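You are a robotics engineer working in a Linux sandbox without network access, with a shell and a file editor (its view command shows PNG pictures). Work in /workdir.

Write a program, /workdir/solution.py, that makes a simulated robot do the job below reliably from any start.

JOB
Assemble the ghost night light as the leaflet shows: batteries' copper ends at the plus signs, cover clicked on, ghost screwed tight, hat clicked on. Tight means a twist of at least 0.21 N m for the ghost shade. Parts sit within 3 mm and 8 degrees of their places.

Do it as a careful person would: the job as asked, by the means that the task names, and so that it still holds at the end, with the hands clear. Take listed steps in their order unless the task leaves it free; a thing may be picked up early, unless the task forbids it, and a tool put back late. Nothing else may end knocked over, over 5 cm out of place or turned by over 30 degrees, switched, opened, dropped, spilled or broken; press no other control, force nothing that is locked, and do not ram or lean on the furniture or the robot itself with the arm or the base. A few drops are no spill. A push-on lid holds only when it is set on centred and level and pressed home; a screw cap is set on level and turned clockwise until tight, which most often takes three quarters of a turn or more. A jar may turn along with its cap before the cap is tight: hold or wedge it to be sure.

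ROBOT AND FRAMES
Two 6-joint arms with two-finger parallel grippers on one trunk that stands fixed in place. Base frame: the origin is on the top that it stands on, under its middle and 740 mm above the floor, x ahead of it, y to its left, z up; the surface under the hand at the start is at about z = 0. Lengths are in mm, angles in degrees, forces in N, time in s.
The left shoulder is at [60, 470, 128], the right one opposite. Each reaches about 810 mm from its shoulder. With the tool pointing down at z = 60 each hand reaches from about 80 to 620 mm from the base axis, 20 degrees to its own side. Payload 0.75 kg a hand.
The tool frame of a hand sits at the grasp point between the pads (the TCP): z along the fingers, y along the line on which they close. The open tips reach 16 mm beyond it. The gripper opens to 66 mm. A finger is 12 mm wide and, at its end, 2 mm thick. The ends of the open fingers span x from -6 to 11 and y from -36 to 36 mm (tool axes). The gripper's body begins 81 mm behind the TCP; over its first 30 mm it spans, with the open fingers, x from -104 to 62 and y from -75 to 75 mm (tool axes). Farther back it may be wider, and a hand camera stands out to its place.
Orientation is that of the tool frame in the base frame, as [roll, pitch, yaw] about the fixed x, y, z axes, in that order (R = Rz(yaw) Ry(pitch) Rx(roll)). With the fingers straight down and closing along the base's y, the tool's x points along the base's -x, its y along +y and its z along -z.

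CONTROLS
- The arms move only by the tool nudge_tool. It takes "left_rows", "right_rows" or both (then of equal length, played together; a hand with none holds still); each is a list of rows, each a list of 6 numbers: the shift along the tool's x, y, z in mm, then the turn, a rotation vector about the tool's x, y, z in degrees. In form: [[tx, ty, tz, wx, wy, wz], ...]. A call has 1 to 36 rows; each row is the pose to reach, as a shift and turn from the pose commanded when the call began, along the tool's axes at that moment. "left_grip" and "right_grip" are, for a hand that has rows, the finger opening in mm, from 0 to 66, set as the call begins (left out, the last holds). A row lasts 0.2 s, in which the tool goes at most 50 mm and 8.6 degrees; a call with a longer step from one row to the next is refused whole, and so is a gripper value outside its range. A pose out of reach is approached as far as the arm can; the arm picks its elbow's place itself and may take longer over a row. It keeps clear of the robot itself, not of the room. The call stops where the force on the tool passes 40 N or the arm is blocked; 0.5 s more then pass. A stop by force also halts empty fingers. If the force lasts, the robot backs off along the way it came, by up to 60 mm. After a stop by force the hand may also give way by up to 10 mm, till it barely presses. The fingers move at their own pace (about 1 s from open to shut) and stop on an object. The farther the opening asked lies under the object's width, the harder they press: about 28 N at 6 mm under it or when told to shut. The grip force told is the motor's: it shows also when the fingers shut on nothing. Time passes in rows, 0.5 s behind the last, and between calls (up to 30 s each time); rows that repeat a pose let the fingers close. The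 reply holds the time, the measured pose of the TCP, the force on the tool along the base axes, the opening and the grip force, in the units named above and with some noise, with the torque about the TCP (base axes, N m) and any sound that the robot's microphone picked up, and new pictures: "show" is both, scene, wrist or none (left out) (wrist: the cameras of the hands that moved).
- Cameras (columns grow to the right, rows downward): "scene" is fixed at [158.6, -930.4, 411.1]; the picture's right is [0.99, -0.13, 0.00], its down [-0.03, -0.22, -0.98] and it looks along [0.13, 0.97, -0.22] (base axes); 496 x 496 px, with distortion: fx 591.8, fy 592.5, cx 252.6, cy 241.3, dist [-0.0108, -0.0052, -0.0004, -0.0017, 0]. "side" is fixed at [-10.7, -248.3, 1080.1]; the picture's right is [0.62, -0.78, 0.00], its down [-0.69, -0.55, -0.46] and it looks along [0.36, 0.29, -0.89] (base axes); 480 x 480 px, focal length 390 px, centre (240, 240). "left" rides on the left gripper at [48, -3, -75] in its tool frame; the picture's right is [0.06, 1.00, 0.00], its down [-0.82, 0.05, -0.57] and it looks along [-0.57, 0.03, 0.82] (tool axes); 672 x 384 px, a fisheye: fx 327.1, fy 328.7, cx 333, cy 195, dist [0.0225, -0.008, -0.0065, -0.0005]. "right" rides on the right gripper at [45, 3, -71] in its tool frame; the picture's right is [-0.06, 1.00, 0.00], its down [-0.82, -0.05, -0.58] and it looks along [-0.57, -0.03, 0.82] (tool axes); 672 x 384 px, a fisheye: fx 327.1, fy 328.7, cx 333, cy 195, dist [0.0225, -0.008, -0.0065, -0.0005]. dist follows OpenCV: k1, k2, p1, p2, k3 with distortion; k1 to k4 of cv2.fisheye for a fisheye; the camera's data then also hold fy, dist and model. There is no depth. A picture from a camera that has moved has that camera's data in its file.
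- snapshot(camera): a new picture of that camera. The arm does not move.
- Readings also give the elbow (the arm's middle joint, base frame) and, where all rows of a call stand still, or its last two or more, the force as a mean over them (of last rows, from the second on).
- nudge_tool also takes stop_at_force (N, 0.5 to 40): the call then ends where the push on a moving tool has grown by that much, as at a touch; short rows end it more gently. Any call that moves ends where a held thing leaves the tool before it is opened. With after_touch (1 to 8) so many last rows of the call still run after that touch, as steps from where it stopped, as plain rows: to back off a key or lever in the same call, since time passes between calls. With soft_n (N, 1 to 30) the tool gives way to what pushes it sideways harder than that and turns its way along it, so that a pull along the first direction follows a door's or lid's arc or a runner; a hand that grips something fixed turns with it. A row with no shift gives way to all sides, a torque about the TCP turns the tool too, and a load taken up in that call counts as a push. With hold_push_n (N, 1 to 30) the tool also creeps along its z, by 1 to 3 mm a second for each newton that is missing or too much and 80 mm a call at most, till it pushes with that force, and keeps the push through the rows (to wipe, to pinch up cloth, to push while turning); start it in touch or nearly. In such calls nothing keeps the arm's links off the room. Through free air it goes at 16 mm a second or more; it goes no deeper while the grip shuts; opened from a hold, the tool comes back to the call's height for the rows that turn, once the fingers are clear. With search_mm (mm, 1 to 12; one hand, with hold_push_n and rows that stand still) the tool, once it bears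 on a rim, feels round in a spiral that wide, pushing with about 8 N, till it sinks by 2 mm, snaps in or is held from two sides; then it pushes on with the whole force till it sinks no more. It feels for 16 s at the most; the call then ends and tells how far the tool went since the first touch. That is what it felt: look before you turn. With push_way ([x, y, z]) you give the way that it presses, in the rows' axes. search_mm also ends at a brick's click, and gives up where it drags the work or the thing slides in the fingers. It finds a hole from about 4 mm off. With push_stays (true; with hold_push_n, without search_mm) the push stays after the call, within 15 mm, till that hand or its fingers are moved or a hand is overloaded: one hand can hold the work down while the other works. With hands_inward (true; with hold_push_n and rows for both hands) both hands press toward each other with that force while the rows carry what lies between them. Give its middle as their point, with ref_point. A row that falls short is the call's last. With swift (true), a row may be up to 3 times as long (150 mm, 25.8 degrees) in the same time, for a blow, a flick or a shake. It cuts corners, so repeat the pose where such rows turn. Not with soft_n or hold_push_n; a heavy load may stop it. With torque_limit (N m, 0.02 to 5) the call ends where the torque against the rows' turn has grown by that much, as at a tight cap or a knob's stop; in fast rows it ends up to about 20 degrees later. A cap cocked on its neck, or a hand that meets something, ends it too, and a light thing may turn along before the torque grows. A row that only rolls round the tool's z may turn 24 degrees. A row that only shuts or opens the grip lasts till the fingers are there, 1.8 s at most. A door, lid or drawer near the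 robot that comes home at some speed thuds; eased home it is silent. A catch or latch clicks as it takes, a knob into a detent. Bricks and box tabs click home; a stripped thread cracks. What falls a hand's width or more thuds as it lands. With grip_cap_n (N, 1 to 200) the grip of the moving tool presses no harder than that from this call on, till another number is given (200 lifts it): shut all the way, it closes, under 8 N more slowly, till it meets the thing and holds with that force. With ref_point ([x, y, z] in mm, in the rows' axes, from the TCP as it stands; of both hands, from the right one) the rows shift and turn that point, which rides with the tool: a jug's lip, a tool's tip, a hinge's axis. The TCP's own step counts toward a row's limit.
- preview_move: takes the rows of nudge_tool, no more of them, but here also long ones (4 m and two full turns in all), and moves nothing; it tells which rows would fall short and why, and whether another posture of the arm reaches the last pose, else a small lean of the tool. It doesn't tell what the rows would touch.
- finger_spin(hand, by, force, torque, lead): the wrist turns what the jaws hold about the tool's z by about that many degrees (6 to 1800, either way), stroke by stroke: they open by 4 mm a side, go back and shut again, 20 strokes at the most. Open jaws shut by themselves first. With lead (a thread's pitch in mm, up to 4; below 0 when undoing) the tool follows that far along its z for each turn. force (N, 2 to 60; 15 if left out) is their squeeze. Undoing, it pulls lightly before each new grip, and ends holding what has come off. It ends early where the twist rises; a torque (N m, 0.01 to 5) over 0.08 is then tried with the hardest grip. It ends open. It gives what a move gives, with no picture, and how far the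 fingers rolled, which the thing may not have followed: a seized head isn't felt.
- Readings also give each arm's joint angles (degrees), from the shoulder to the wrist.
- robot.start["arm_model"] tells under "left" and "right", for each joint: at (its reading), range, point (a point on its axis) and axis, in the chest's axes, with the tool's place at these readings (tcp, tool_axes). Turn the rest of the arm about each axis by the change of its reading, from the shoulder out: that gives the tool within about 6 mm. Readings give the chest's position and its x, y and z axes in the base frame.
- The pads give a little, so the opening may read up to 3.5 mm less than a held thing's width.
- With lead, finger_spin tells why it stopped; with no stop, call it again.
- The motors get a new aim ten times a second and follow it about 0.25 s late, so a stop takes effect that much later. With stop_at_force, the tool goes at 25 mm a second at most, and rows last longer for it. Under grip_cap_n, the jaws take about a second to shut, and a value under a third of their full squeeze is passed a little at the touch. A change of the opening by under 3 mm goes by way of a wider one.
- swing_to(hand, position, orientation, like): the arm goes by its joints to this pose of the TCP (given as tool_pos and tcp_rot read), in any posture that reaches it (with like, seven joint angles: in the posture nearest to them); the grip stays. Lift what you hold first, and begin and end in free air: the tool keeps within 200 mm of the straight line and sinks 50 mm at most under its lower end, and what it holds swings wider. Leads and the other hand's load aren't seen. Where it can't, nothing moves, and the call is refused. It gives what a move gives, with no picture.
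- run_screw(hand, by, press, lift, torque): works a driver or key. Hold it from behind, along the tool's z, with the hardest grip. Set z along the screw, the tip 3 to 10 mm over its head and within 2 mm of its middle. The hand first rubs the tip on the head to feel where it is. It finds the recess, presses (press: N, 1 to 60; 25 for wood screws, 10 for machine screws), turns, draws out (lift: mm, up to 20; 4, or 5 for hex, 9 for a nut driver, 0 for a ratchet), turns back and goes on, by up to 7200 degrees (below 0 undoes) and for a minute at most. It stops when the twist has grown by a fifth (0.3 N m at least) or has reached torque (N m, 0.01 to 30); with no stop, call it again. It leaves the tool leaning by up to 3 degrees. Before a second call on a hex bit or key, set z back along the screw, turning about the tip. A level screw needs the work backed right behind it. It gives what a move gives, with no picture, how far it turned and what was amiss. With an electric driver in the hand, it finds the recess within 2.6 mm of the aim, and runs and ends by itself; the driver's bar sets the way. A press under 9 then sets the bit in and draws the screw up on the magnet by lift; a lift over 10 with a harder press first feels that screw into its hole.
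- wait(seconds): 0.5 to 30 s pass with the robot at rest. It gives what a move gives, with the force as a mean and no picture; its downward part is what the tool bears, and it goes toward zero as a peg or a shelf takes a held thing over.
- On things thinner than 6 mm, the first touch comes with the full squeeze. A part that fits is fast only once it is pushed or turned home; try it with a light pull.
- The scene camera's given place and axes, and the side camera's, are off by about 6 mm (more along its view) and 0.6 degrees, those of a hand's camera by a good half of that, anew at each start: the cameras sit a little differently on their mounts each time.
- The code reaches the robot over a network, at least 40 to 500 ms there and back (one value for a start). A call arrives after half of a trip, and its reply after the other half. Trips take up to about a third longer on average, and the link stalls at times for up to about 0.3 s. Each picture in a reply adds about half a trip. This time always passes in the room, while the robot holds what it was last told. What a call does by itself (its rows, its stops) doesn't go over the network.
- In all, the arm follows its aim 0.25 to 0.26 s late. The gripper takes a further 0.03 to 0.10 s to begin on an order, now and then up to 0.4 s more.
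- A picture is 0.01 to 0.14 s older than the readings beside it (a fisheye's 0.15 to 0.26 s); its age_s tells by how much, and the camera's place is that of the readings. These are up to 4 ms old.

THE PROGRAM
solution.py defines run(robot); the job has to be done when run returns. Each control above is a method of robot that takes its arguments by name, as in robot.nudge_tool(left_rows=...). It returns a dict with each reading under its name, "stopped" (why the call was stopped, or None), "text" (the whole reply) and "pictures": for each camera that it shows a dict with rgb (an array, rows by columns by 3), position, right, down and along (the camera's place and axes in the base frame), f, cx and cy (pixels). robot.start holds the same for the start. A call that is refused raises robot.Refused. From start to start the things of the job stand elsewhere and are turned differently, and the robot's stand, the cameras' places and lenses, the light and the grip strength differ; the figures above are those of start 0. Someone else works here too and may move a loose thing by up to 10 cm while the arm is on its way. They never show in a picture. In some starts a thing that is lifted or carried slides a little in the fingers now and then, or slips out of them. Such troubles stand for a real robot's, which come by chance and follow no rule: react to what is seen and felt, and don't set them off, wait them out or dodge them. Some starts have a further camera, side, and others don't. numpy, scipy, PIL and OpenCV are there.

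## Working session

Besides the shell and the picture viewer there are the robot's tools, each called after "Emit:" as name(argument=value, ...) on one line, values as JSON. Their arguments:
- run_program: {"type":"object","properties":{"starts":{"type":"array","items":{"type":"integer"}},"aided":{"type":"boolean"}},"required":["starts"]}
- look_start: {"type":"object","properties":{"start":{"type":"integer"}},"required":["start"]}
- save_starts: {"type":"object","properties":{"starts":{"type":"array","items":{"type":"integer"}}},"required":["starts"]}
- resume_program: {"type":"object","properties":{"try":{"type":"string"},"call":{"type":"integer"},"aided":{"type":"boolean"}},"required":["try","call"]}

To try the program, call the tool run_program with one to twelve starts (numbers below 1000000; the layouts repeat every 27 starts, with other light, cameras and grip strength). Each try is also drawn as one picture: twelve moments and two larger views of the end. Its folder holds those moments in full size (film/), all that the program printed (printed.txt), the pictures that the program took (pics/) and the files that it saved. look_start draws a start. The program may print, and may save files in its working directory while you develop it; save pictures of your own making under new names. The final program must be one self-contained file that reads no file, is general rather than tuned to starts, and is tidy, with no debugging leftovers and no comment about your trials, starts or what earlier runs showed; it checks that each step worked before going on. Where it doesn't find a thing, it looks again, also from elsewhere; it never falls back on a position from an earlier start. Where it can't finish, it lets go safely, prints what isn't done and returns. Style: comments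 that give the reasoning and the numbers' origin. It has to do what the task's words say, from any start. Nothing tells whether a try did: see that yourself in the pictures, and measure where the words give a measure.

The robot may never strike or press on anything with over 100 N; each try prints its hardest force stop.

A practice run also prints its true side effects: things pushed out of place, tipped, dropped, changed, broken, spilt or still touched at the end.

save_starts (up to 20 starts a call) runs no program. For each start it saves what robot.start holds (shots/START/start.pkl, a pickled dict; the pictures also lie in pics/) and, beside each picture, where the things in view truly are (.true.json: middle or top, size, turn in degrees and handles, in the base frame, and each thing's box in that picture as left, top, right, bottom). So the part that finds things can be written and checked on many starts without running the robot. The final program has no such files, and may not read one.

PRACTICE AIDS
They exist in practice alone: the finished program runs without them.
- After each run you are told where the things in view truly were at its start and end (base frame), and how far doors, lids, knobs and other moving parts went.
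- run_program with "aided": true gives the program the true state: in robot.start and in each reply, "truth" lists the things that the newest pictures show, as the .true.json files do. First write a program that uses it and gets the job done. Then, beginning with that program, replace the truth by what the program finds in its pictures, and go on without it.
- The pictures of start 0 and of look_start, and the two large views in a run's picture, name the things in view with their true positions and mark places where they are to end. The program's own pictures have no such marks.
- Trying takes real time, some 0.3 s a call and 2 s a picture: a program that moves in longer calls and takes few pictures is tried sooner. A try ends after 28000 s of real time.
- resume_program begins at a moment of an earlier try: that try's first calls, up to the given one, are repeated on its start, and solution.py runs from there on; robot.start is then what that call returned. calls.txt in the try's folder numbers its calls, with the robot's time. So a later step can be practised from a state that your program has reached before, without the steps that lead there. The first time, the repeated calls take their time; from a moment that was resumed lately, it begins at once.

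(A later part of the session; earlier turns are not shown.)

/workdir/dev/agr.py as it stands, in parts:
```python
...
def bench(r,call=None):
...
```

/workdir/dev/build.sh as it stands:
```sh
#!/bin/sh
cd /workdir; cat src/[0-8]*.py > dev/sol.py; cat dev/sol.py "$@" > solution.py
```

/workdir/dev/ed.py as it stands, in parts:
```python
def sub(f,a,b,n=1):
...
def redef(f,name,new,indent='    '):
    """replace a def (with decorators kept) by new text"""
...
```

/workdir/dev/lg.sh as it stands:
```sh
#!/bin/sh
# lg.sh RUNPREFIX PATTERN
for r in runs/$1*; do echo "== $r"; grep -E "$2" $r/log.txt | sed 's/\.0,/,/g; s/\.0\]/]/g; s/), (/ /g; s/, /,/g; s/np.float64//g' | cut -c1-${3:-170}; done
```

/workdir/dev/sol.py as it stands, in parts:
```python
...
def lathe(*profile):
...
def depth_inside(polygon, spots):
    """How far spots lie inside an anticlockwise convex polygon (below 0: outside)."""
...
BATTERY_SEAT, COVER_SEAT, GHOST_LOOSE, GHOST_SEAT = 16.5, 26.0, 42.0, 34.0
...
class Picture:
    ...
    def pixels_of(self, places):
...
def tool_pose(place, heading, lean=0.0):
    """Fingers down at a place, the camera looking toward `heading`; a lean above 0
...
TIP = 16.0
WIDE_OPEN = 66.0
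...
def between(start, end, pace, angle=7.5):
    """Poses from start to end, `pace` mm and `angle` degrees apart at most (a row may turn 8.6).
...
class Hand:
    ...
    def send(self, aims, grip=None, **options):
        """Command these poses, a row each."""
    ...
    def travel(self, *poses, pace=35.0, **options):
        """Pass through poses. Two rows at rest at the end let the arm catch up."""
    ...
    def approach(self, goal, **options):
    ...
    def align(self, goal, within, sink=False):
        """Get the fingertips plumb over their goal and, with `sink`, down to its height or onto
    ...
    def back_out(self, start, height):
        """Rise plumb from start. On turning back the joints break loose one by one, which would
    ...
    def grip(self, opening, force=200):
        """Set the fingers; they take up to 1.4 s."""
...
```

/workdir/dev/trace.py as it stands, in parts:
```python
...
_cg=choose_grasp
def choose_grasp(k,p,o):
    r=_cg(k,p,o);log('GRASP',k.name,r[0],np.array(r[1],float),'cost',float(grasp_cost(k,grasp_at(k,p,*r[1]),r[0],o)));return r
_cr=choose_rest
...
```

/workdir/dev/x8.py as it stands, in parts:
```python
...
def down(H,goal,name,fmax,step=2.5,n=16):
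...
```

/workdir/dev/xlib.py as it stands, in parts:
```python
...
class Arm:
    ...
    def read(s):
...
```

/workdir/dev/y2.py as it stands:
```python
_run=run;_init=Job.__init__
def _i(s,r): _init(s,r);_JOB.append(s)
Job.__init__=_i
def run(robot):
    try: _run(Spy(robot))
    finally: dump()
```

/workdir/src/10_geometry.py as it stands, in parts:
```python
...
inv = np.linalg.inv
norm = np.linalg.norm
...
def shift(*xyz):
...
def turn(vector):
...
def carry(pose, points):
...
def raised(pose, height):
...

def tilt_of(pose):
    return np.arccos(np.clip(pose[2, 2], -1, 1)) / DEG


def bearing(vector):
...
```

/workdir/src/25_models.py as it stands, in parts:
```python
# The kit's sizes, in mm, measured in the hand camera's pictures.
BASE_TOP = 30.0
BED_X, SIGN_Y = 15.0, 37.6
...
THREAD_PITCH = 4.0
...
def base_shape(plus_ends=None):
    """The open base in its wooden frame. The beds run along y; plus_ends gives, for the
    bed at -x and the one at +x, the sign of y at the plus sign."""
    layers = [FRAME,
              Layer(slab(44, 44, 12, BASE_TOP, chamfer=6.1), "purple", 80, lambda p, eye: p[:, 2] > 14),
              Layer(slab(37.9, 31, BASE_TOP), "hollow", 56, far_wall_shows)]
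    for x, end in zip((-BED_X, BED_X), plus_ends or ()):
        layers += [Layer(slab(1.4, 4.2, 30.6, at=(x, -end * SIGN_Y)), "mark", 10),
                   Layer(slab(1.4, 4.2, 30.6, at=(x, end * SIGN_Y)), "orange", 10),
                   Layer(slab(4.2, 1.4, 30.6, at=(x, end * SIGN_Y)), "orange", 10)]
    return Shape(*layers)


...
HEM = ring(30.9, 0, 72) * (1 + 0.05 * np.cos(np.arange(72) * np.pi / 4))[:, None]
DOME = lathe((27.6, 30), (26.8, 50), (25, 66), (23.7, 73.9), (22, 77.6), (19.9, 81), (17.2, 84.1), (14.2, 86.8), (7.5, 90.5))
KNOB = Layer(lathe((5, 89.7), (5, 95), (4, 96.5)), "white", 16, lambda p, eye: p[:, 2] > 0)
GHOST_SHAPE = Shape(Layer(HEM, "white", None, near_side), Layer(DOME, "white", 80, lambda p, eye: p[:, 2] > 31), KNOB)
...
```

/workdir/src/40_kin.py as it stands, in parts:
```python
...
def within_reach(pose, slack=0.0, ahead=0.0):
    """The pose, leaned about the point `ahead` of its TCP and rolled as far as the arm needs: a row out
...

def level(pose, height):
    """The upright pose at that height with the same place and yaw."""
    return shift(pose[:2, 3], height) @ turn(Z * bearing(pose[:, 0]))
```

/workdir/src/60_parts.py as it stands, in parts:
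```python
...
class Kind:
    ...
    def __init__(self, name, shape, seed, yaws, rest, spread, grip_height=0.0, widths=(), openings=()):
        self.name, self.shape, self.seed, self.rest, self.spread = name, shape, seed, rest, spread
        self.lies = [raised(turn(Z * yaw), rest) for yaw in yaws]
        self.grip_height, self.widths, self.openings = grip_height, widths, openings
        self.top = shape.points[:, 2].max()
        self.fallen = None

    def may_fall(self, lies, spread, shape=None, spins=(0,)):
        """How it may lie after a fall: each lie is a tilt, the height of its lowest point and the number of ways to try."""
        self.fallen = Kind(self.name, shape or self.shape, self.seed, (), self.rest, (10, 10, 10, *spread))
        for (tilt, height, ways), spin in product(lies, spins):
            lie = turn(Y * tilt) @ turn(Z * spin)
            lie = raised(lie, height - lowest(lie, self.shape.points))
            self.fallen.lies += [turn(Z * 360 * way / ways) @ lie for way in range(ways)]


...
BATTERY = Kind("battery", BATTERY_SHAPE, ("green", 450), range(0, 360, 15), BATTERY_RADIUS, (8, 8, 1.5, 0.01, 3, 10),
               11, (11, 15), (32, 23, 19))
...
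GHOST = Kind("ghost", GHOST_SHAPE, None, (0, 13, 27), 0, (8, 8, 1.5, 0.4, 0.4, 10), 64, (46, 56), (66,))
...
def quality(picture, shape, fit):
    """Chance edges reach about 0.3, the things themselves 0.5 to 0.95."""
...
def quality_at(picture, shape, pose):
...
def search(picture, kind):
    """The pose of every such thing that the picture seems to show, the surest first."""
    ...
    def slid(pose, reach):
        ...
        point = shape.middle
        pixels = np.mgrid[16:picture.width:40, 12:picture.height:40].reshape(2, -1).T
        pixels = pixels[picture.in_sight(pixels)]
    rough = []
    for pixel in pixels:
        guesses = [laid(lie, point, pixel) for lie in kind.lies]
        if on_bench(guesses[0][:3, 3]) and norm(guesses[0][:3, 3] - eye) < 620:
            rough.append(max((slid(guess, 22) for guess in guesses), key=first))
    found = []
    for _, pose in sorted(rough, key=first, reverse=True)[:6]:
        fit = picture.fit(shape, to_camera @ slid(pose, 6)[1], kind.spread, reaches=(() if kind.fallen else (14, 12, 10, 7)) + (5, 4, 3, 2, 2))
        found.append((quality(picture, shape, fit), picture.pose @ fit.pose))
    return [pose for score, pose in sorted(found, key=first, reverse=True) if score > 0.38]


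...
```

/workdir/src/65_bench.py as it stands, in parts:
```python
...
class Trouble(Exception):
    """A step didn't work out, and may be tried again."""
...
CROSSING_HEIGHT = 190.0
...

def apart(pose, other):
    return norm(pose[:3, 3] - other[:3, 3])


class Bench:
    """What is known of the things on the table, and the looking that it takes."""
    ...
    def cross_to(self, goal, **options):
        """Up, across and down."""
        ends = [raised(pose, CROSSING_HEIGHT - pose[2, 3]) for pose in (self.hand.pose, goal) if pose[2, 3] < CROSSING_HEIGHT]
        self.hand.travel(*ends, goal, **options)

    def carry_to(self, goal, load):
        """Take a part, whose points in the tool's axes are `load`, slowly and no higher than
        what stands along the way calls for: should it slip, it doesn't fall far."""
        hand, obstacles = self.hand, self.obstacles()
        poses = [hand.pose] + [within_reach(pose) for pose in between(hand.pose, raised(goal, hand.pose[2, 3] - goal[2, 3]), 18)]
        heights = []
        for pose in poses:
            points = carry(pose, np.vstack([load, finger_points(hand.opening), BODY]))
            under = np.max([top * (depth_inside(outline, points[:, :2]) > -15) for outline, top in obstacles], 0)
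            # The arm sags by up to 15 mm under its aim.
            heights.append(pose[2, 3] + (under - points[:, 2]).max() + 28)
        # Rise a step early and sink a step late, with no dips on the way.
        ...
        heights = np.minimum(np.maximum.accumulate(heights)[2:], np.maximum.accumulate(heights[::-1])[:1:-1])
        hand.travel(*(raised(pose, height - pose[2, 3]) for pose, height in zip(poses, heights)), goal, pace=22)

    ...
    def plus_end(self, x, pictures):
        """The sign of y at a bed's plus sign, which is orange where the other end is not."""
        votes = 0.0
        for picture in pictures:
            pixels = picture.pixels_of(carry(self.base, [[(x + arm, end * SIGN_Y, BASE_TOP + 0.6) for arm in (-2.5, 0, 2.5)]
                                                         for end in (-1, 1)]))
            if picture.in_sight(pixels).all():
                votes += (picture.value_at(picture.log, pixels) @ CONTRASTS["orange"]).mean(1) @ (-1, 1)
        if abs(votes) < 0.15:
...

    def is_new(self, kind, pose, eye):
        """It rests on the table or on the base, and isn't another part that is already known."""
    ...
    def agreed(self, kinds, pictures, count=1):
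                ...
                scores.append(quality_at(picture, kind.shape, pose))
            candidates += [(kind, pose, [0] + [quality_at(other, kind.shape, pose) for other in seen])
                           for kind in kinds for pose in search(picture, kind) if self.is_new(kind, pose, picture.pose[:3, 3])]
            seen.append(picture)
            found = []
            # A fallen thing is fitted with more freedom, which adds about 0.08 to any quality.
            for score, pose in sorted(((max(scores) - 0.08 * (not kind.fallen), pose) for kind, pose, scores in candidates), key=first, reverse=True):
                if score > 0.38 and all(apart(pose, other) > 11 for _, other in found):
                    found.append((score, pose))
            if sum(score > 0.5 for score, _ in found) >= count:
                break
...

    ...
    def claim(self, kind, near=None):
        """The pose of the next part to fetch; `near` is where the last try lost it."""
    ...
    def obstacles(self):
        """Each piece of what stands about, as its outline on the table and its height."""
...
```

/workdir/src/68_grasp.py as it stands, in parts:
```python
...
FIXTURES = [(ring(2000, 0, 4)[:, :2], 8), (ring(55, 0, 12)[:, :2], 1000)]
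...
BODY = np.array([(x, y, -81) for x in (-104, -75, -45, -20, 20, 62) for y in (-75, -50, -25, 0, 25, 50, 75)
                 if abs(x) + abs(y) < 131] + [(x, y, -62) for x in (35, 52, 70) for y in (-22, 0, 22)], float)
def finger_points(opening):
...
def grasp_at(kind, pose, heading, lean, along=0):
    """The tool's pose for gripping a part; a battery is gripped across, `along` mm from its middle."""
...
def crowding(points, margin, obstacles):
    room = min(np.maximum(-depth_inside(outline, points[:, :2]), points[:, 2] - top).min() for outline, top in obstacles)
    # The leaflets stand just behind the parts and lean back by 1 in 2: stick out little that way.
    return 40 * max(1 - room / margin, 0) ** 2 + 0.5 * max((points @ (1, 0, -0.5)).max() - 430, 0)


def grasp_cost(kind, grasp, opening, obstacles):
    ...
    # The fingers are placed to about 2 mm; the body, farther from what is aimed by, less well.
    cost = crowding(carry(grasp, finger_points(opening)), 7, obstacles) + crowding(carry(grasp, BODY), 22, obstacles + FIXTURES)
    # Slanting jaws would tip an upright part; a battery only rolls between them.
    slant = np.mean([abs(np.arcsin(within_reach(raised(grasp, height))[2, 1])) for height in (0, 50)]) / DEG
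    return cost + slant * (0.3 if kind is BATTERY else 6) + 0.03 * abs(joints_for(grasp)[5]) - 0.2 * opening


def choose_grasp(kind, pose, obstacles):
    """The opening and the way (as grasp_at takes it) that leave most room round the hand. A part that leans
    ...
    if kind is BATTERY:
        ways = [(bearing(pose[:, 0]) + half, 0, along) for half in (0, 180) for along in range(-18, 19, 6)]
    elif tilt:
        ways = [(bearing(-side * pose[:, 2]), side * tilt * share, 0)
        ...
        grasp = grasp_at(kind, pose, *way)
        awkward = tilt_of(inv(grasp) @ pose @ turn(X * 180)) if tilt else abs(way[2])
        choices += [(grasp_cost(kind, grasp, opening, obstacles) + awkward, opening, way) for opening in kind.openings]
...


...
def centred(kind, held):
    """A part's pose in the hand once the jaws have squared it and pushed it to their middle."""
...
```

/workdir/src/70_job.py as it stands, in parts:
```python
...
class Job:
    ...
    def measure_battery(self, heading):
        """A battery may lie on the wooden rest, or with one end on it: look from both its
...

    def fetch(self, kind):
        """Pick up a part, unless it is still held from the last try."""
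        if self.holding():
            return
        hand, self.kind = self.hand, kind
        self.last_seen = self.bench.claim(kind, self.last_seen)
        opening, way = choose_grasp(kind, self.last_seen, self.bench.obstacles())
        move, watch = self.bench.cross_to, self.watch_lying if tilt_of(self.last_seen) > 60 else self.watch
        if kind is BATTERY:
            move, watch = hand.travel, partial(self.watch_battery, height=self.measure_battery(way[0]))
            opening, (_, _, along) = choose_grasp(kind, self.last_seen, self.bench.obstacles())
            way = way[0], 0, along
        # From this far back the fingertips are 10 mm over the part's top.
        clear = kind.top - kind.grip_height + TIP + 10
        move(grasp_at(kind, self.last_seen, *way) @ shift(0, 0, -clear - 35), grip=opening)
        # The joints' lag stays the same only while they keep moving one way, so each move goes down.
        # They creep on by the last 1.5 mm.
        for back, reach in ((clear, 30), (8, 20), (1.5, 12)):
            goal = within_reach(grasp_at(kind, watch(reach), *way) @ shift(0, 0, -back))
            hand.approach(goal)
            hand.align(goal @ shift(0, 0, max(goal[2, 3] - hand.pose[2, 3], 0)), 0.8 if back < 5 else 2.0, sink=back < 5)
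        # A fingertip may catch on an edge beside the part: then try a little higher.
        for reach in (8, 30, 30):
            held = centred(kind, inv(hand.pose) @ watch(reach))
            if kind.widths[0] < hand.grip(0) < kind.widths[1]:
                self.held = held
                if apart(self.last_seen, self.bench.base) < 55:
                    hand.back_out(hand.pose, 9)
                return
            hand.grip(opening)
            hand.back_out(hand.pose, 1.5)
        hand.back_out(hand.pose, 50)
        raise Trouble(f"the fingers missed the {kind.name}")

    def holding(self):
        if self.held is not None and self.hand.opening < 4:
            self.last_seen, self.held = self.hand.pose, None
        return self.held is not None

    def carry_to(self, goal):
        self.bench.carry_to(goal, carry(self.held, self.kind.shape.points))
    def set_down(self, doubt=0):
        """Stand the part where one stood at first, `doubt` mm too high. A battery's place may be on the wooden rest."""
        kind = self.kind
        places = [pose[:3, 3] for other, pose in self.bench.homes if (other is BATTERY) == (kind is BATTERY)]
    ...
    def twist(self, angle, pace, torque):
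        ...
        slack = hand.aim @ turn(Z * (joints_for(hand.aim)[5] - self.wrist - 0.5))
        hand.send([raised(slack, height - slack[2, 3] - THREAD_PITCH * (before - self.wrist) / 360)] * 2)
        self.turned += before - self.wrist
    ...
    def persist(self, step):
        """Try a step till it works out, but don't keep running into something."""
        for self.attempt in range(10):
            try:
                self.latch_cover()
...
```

```bash
cd /workdir && dev/lg.sh 050 'TROUBLE|LOCATE|UNSEEN|pop|REST|twist True' 200
```

```text
== runs/050_start48
TROUBLE in close_cover the cover didn't snap on
twist True ((33.06249647741424),1.25,0.265) False 712.70 []
== runs/050_start49
REST battery [207.1 125.7 19.1] tool tilt 0 part tilt 0 [66.9 15.3 112.3 0.0 52.5 -13.1]
TROUBLE in insert_battery the battery can't be brought to its place as it is held
LOCATE #93 battery [204.0 139.6 4.9] t2 a103 []
REST battery [207.1 125.7 18.8] tool tilt 0 part tilt 0 [66.9 15.3 112.3 0.0 52.4 -13.1]
TROUBLE in insert_battery the battery can't be brought to its place as it is held
LOCATE #122 battery [201.0 136.1 4.8] t1 a102 []
TROUBLE in close_cover the cover didn't snap on
twist True ((32.998586081982126),1.25,0.265) False 709.83 []
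TROUBLE in put_hat the hat didn't snap on
TROUBLE in put_hat the hat didn't snap on
== runs/050_start50
TROUBLE in close_cover the cover didn't snap on
twist True ((33.04857398155036),1.25,0.265) False 711.26 []
== runs/050_start51
TROUBLE in fetch the cover isn't where it was
LOCATE #122 cover [360.4 412.8 12.1] t1 a134 []
twist True ((32.18191656266447),1.25,0.265) False 710.42 []
== runs/050_start52
TROUBLE in fetch the ghost isn't where it was
LOCATE #146 ghost [186.7 209.2 48.2] t0 a4 []
twist True ((32.89577998516404),1.25,0.265) False 712.67 []
== runs/050_start53
TROUBLE in close_cover the cover didn't snap on
twist True ((33.23413018649285),1.25,0.265) False 710.62 []
== runs/050_start54
TROUBLE in fetch the battery isn't where it was
LOCATE #30 battery [471.5 335.5 5.6] t0 a-71 []
twist True ((32.788776141189146),1.25,0.265) False 710.86 []
== runs/050_start55
TROUBLE in close_cover the cover didn't snap on
twist True ((32.36200773914993),1.25,0.265) False 715.65 []
== runs/050_start56
TROUBLE in insert_battery stopped in row 13 (left hand): the held thing left the tool; the commanded pose is now the measured one
LOCATE #49 battery [314.2 -44.9 5.7] t2 a-176 []
twist True ((32.36616164677855),1.25,0.265) False 709.65 []
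== runs/050_start57
TROUBLE in close_cover the cover didn't snap on
twist True ((32.849304004363034),1.25,0.265) False 715.05 []
```

```bash
cd /workdir && grep -E 'GRASP|FETCHED|REST|TROUBLE|SURVEY|TRI|LOWER' runs/050_start49/log.txt | cut -c1-260; dev/lg.sh 050 'GRASP battery' | head -70
```

```text
SURVEY [377.7 184.4 0.0 0.0 0.0 0.8] [np.float64(-1.0), np.float64(-1.0)] [('battery', [207.0, 126.0, 5.0]), ('battery', [453.0, 48.0, 5.0]), ('cover', [450.0, 356.0, -1.0]), ('ghost', [185.0, 240.0, -1.0]), ('hat', [276.0, 194.0, -4.0])]
GRASP battery 32 [-113.3 0.0 6.0] cost -1.51
TRI 6.10 0.00
GRASP battery 32 [-109.0 0.0 6.0] cost -3.92
FETCHED battery [-5.6 0.0 -11.4 0.4 -0.0 0.0] []
LOWER battery True [1.1 0.7 0.6 -1.0 0.4 0.2] []
GRASP battery 32 [172.7 0.0 12.0] cost 29.53
TRI 8.45 0.00
GRASP battery 32 [175.9 0.0 12.0] cost 27.42
FETCHED battery [-11.9 0.0 -12.2 -0.3 -0.1 -0.0] []
REST battery [207.1 125.7 19.1] tool tilt 0 part tilt 0 [66.9 15.3 112.3 0.0 52.5 -13.1]
TROUBLE in insert_battery the battery can't be brought to its place as it is held
GRASP battery 32 [-78.4 0.0 12.0] cost -4.36
TRI 6.16 0.00
GRASP battery 32 [-79.9 0.0 12.0] cost -4.86
FETCHED battery [-12.7 0.0 -12.0 0.0 0.0 -0.0] []
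REST battery [207.1 125.7 18.8] tool tilt 0 part tilt 0 [66.9 15.3 112.3 0.0 52.4 -13.1]
TROUBLE in insert_battery the battery can't be brought to its place as it is held
GRASP battery 32 [-80.2 0.0 6.0] cost -1.22
TRI 6.24 0.00
GRASP battery 32 [-80.9 0.0 6.0] cost -2.04
FETCHED battery [-5.6 0.0 -11.9 0.0 -0.2 0.0] []
LOWER battery True [1.1 1.9 1.7 -1.1 0.7 -0.0] []
GRASP cover 58 [-176.3 0.0 0.0] cost 28.70
FETCHED cover [-0.5 0.0 -26.0 -0.6 0.3 -131.8] []
LOWER cover False [-0.1 -0.1 28.9 1.1 1.0 0.2] []
TROUBLE in close_cover the cover didn't snap on
FETCHED cover [-1.1 0.0 -29.0 -0.0 0.1 -44.3] []
LOWER cover True [0.1 0.6 -0.9 -1.0 -1.1 -0.1] []
GRASP ghost 66 [-61.5 0.0 0.0] cost -13.20
FETCHED ghost [-0.3 0.0 -62.6 -0.1 -0.1 80.1] []
GRASP hat 46 [-191.9 0.0 0.0] cost 22.99
FETCHED hat [-0.4 0.0 -20.5 -0.8 0.1 -167.9] []
LOWER hat False [-1.2 0.1 26.6 1.2 1.2 -0.2] []
TROUBLE in put_hat the hat didn't snap on
FETCHED hat [-1.4 0.2 -21.5 -2.8 0.3 -166.1] []
LOWER hat False [-1.7 3.1 26.6 -0.3 0.5 0.1] []
TROUBLE in put_hat the hat didn't snap on
FETCHED hat [-1.4 0.2 -21.5 -2.4 1.0 -163.1] []
LOWER hat True [-0.8 1.0 1.0 0.7 -0.1 -0.1] []
== runs/050_start48
GRASP battery 32 [13.4 0.0 0] cost -3.77
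GRASP battery 32 [13.5 0.0 0] cost -3.77
GRASP battery 32 [-44.1 0.0 0] cost -5.65
GRASP battery 32 [-44.2 0.0 0] cost -5.65
== runs/050_start49
GRASP battery 32 [-113.3 0.0 6] cost -1.51
GRASP battery 32 [-109.0 0.0 6] cost -3.92
GRASP battery 32 [172.7 0.0 12] cost 29.53
GRASP battery 32 [175.9 0.0 12] cost 27.42
GRASP battery 32 [-78.4 0.0 12] cost -4.36
GRASP battery 32 [-79.9 0.0 12] cost -4.86
GRASP battery 32 [-80.2 0.0 6] cost -1.22
GRASP battery 32 [-80.9 0.0 6] cost -2.04
== runs/050_start50
GRASP battery 32 [59.8 0.0 0] cost -3.02
GRASP battery 32 [59.9 0.0 0] cost -3.02
GRASP battery 32 [5.9 0.0 0] cost -5.27
GRASP battery 32 [5.4 0.0 0] cost -5.28
== runs/050_start51
GRASP battery 23 [287.7 0.0 0] cost -3.74
GRASP battery 23 [287.5 0.0 0] cost -3.82
GRASP battery 32 [-33.6 0.0 0] cost -5.66
GRASP battery 32 [-34.8 0.0 0] cost -5.63
== runs/050_start52
GRASP battery 32 [206.4 0.0 0] cost 4.37
GRASP battery 32 [206.6 0.0 0] cost 4.29
GRASP battery 32 [87.5 0.0 6] cost 1.15
GRASP battery 32 [87.4 0.0 6] cost 0.80
== runs/050_start53
GRASP battery 32 [-39.7 0.0 0] cost -6.03
GRASP battery 32 [-36.8 0.0 0] cost -5.95
GRASP battery 32 [288.3 0.0 0] cost -5.72
GRASP battery 32 [286.9 0.0 0] cost -5.67
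== runs/050_start54
GRASP battery 32 [220.9 0.0 0] cost 64.70
GRASP battery 32 [221.0 0.0 0] cost 64.02
GRASP battery 19 [-68.0 0.0 0] cost 61.82
GRASP battery 19 [-68.0 0.0 0] cost 60.51
GRASP battery 32 [-142.9 0.0 0] cost -3.92
GRASP battery 32 [-141.5 0.0 0] cost -3.97
== runs/050_start55
GRASP battery 32 [-119.6 0.0 0] cost -4.92
GRASP battery 32 [-120.4 0.0 0] cost -4.90
GRASP battery 32 [48.6 0.0 0] cost -4.22
GRASP battery 32 [48.3 0.0 0] cost -4.23
== runs/050_start56
GRASP battery 32 [162.4 0.0 0] cost -1.07
GRASP battery 32 [162.4 0.0 0] cost -1.84
GRASP battery 32 [8.5 0.0 0] cost 8.30
GRASP battery 32 [7.1 0.0 0] cost 8.28
GRASP battery 32 [-70.9 0.0 0] cost -5.43
GRASP battery 32 [-70.2 0.0 0] cost -5.46
== runs/050_start57
GRASP battery 32 [167.8 0.0 0] cost 50.98
GRASP battery 32 [167.2 0.0 0] cost 51.22
GRASP battery 32 [-114.4 0.0 0] cost -4.80
GRASP battery 32 [-113.6 0.0 0] cost -4.83
```

View /workdir/runs/050_start49/film.png

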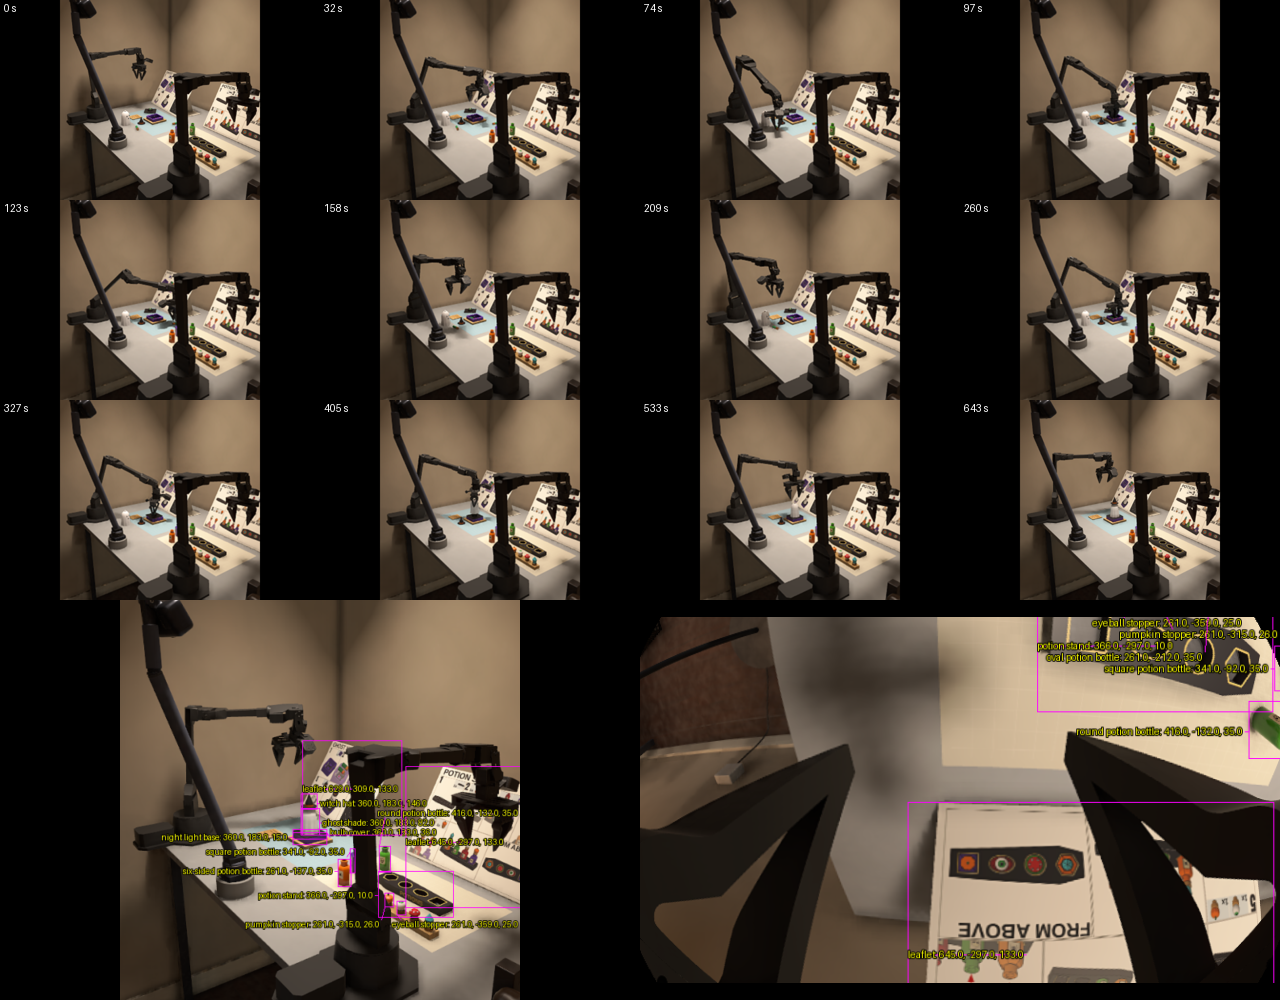

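```bash
cd /workdir && awk 'length>120{print FILENAME":"FNR": "length}' src/*.py; cat > /tmp/u.py <<'E'
import ast,re,collections
s=open('dev/sol.py').read();t=ast.parse(s)
names=collections.Counter(re.findall(r'[A-Za-z_][A-Za-z_0-9]*',re.sub(r'#.*','',s)))
for n in ast.walk(t):
    if isinstance(n,(ast.FunctionDef,ast.ClassDef)) and names[n.name]<2: print('unused',n.name)
    if isinstance(n,ast.Name) and isinstance(n.ctx,ast.Store) and names[n.id]<2: print('unused var',n.id)
    if isinstance(n,ast.Attribute) and isinstance(n.ctx,ast.Store) and names[n.attr]<2: print('unused attr',n.attr)
    if isinstance(n,ast.FunctionDef):
        st={x.id for x in ast.walk(n) if isinstance(x,ast.Name) and isinstance(x.ctx,ast.Store)}|{a.arg for a in n.args.args}
        ld={x.id for x in ast.walk(n) if isinstance(x,ast.Name) and isinstance(x.ctx,ast.Load)}
        if st-ld-{'_','self'}: print(n.name,st-ld-{'_','self'})
E
./py /tmp/u.py
```

```text
src/25_models.py:98: 125
src/60_parts.py:16: 124
src/60_parts.py:94: 143
src/65_bench.py:51: 126
src/65_bench.py:58: 129
src/65_bench.py:129: 124
src/65_bench.py:151: 127
src/65_bench.py:155: 150
src/68_grasp.py:28: 121
src/68_grasp.py:37: 128
src/70_job.py:82: 121
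src/70_job.py:285: 123
src/70_job.py:336: 123
outline {'eye'}
```

```bash
cd /workdir && cat > /tmp/e.py <<'E'
import sys; sys.path.insert(0,'dev')
from ed import *
f='src/25_models.py'
sub(f,'''DOME = lathe((27.6, 30), (26.8, 50), (25, 66), (23.7, 73.9), (22, 77.6), (19.9, 81), (17.2, 84.1), (14.2, 86.8), (7.5, 90.5))''',
'''DOME = lathe((27.6, 30), (26.8, 50), (25, 66), (23.7, 73.9), (22, 77.6),
             (19.9, 81), (17.2, 84.1), (14.2, 86.8), (7.5, 90.5))''')
f='src/60_parts.py'
sub(f,'''"""How it may lie after a fall: each lie is a tilt, the height of its lowest point and the number of ways to try."""''',
'''"""How it may lie after a fall: a lie is a tilt, its lowest point's height and how many headings to try."""''')
sub(f,'''    found = []
    for _, pose in sorted(rough, key=first, reverse=True)[:6]:
        fit = picture.fit(shape, to_camera @ slid(pose, 6)[1], kind.spread, reaches=(() if kind.fallen else (14, 12, 10, 7)) + (5, 4, 3, 2, 2))
''','''    # The guesses for a thing that needn't stand upright are coarser, so its edges are sought farther off.
    reaches = (5, 4, 3, 2, 2) if kind.upright else (14, 12, 10, 7, 5, 4, 3, 2, 2)
    found = []
    for _, pose in sorted(rough, key=first, reverse=True)[:6]:
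        fit = picture.fit(shape, to_camera @ slid(pose, 6)[1], kind.spread, reaches=reaches)
''')
sub(f,'''        self.fallen = None

''','''        self.fallen = None

    @property
    def upright(self):
        """A part as it stands, whose other lies are a kind of their own."""
        return self.fallen is not None

''')
f='src/65_bench.py'
sub(f,'''        ends = [raised(pose, CROSSING_HEIGHT - pose[2, 3]) for pose in (self.hand.pose, goal) if pose[2, 3] < CROSSING_HEIGHT]
        self.hand.travel(*ends, goal, **options)''','''        low_ends = [pose for pose in (self.hand.pose, goal) if pose[2, 3] < CROSSING_HEIGHT]
        self.hand.travel(*(at_height(pose, CROSSING_HEIGHT) for pose in low_ends), goal, **options)''')
sub(f,'''        poses = [hand.pose] + [within_reach(pose) for pose in between(hand.pose, raised(goal, hand.pose[2, 3] - goal[2, 3]), 18)]
''','''        start = hand.pose
        poses = [start] + [within_reach(pose) for pose in between(start, at_height(goal, start[2, 3]), 18)]
''')
sub(f,'''hand.travel(*(raised(pose, height - pose[2, 3]) for pose, height in zip(poses, heights)), goal, pace=22)''','''hand.travel(*map(at_height, poses, heights), goal, pace=22)''')
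sub(f,'''        votes = 0.0
        for picture in pictures:
            pixels = picture.pixels_of(carry(self.base, [[(x + arm, end * SIGN_Y, BASE_TOP + 0.6) for arm in (-2.5, 0, 2.5)]
                                                         for end in (-1, 1)]))
''','''        signs = [[(x + arm, end * SIGN_Y, SIGN_TOP) for arm in (-2.5, 0, 2.5)] for end in (-1, 1)]
        votes = 0.0
        for picture in pictures:
            pixels = picture.pixels_of(carry(self.base, signs))
''')
sub('src/25_models.py','BASE_TOP = 30.0','BASE_TOP, SIGN_TOP = 30.0, 30.6')
sub('src/25_models.py',', 30.6, at=',', SIGN_TOP, at=',3)
sub(f,'''            candidates += [(kind, pose, [0] + [quality_at(other, kind.shape, pose) for other in seen])
                           for kind in kinds for pose in search(picture, kind) if self.is_new(kind, pose, picture.pose[:3, 3])]
            seen.append(picture)
            found = []
            # A fallen thing is fitted with more freedom, which adds about 0.08 to any quality.
            for score, pose in sorted(((max(scores) - 0.08 * (not kind.fallen), pose) for kind, pose, scores in candidates), key=first, reverse=True):
''','''            candidates += [(kind, pose, [0] + [quality_at(other, kind.shape, pose) for other in seen])
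                           for kind in kinds for pose in search(picture, kind)
                           if self.is_new(kind, pose, picture.pose[:3, 3])]
            seen.append(picture)
            # A fallen thing is fitted with more freedom, which adds about 0.08 to any quality.
            ranked = [(max(scores) - (0 if kind.upright else 0.08), pose) for kind, pose, scores in candidates]
            found = []
            for score, pose in sorted(ranked, key=first, reverse=True):
''')
sub('src/10_geometry.py','''def tilt_of(pose):''','''def at_height(pose, height):
    return raised(pose, height - pose[2, 3])


def level(pose, height):
    """The upright pose at that height with the same place and yaw."""
    return shift(pose[:2, 3], height) @ turn(Z * bearing(pose[:, 0]))


def apart(pose, other):
    return norm(pose[:3, 3] - other[:3, 3])


def tilt_of(pose):''')
sub('src/40_kin.py','''def level(pose, height):
    """The upright pose at that height with the same place and yaw."""
    return shift(pose[:2, 3], height) @ turn(Z * bearing(pose[:, 0]))


''','')
sub(f,'''def apart(pose, other):
    return norm(pose[:3, 3] - other[:3, 3])


''','')
f='src/68_grasp.py'
sub(f,'''    room = min(np.maximum(-depth_inside(outline, points[:, :2]), points[:, 2] - top).min() for outline, top in obstacles)
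''','''    """A cost that begins where the points come within `margin` mm of something, and is 40 at a touch."""
    room = min(np.maximum(-depth_inside(outline, points[:, :2]), points[:, 2] - top).min()
               for outline, top in obstacles)
''')
sub(f,'''    cost = crowding(carry(grasp, finger_points(opening)), 7, obstacles) + crowding(carry(grasp, BODY), 22, obstacles + FIXTURES)
''','''    cost = crowding(carry(grasp, finger_points(opening)), 7, obstacles)
    cost += crowding(carry(grasp, BODY), 22, obstacles + FIXTURES)
''')
sub(f,'''def choose_grasp(kind, pose, obstacles):''','''def choose_grasp(kind, pose, obstacles, heading=None):''')
sub(f,'''        ways = [(bearing(pose[:, 0]) + half, 0, along) for half in (0, 180) for along in range(-18, 19, 6)]
''','''        headings = bearing(pose[:, 0]) + np.array([0, 180]) if heading is None else [heading]
        ways = product(headings, [0], range(-18, 19, 6))
''')
sub(f,'''if tilt else abs(way[2])''','''if tilt else way[2] ** 2 / 4''')
f='src/70_job.py'
redef(f,'fetch','''    def fetch(self, kind):
        """Pick up a part, unless it is still held from the last try."""
        if self.holding():
            return
        hand, bench, self.kind = self.hand, self.bench, kind
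        self.last_seen = bench.claim(kind, self.last_seen)
        opening, way = choose_grasp(kind, self.last_seen, bench.obstacles())
        if kind is BATTERY:
            heading = way[0]
            move, watch = hand.travel, partial(self.watch_battery, height=self.measure_battery(heading))
            opening, way = choose_grasp(kind, self.last_seen, bench.obstacles(), heading)
        else:
            move, watch = bench.cross_to, self.watch_lying if tilt_of(self.last_seen) > 60 else self.watch
        # From this far back the fingertips are 10 mm over the part's top.
        clear = kind.top - kind.grip_height + TIP + 10
        move(grasp_at(kind, self.last_seen, *way) @ shift(0, 0, -clear - 35), grip=opening)
        # The joints' lag stays the same only while they keep moving one way, so each move goes down.
        # They creep on by the last 1.5 mm.
        for back, reach, within in ((clear, 30, 2.0), (8, 20, 2.0), (1.5, 12, 0.8)):
            goal = within_reach(grasp_at(kind, watch(reach), *way) @ shift(0, 0, -back))
            hand.approach(goal)
            hand.align(goal @ shift(0, 0, max(goal[2, 3] - hand.pose[2, 3], 0)), within, sink=back < 5)
        self.take_hold(watch, opening)

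    def take_hold(self, watch, opening):
        """Shut the fingers on the part. A fingertip may catch on an edge beside it: then try a little higher."""
        hand, kind = self.hand, self.kind
        for reach in (8, 30, 30):
            held = centred(kind, inv(hand.pose) @ watch(reach))
            if kind.widths[0] < hand.grip(0) < kind.widths[1]:
                self.held = held
                # What has fallen onto the base is lifted off it plumb.
                if apart(self.last_seen, self.bench.base) < 55:
                    hand.back_out(hand.pose, 9)
                return
            hand.grip(opening)
            hand.back_out(hand.pose, 1.5)
        hand.back_out(hand.pose, 50)
        raise Trouble(f"the fingers missed the {kind.name}")
''')
sub(f,'''        """Stand the part where one stood at first, `doubt` mm too high. A battery's place may be on the wooden rest."""''',
'''        """Stand the part where one stood at first, `doubt` mm too high. A battery's place may be
        on the wooden rest, which is 6 mm high."""''')
sub(f,'''            hand.send([raised(slack, height - slack[2, 3] - THREAD_PITCH * (before - self.wrist) / 360)] * 2)'''[4:],
'''        hand.send([at_height(slack, height - THREAD_PITCH * (before - self.wrist) / 360)] * 2)''')
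sub(f,'''        for self.attempt in range(10):
            try:''','''        for attempt in range(10):
            self.attempt = attempt
            try:''')
sub('dev/trace.py','''def choose_grasp(k,p,o):
    r=_cg(k,p,o)''','''def choose_grasp(k,p,o,*a):
    r=_cg(k,p,o,*a)''')
E
./py /tmp/e.py; awk 'length>120{print FILENAME":"FNR": "$0}' src/*.py
```

```text
src/70_job.py:292:         self.bench.cross_to(tool_pose(self.last_seen[:3, 3] + Z * (GHOST.grip_height + 58), heading - 180), grip=WIDE_OPEN)
src/70_job.py:343:         corners = [bench.base @ tool_pose(carry(turn(Z * heading), (-42, 0, GHOST_SEAT)), heading, 36) @ shift(-7, 0, -TIP)
```

```bash
cd /workdir && cat > /tmp/e.py <<'E'
import sys; sys.path.insert(0,'dev')
from ed import *
f='src/60_parts.py'
sub(f,'''    @property
    def upright(self):
        """A part as it stands, whose other lies are a kind of their own."""
        return self.fallen is not None
''','''    @property
    def vague(self):
        """Not even its height is well known: it has fallen, or is sought before the arm is calibrated."""
        return self.spread[2] >= 10
''')
sub(f,'''    # The guesses for a thing that needn't stand upright are coarser, so its edges are sought farther off.
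    reaches = (5, 4, 3, 2, 2) if kind.upright else (14, 12, 10, 7, 5, 4, 3, 2, 2)
''','''    reaches = (14, 12, 10, 7, 5, 4, 3, 2, 2) if kind.vague else (5, 4, 3, 2, 2)
''')
sub('src/65_bench.py','(0 if kind.upright else 0.08)','0.08 * kind.vague')
f='src/70_job.py'
sub(f,'''        self.bench.cross_to(tool_pose(self.last_seen[:3, 3] + Z * (GHOST.grip_height + 58), heading - 180), grip=WIDE_OPEN)
        for back in (25, 2):
            hand.approach(tool_pose(self.watch(15)[:3, 3] + Z * (GHOST.grip_height + back), heading - 180))
''','''
        def over(pose, back):
            return tool_pose(pose[:3, 3] + Z * (GHOST.grip_height + back), heading - 180)

        self.bench.cross_to(over(self.last_seen, 58), grip=WIDE_OPEN)
        for back in (25, 2):
            hand.approach(over(self.watch(15), back))
''')
sub(f,'''        corners = [bench.base @ tool_pose(carry(turn(Z * heading), (-42, 0, GHOST_SEAT)), heading, 36) @ shift(-7, 0, -TIP)
                   for heading in (-135, -45, 45, 135)]
''','''        on_corner = tool_pose((-42, 0, GHOST_SEAT), 0, 36) @ shift(-7, 0, -TIP)
        corners = [bench.base @ turn(Z * heading) @ on_corner for heading in (-135, -45, 45, 135)]
''')
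E
./py /tmp/e.py; awk 'length>120{print FILENAME":"FNR": "$0}' src/*.py; dev/build.sh dev/trace.py dev/y2.py; ./py /tmp/u.py; ./py -c "import solution" 
```

```text
outline {'eye'}
```

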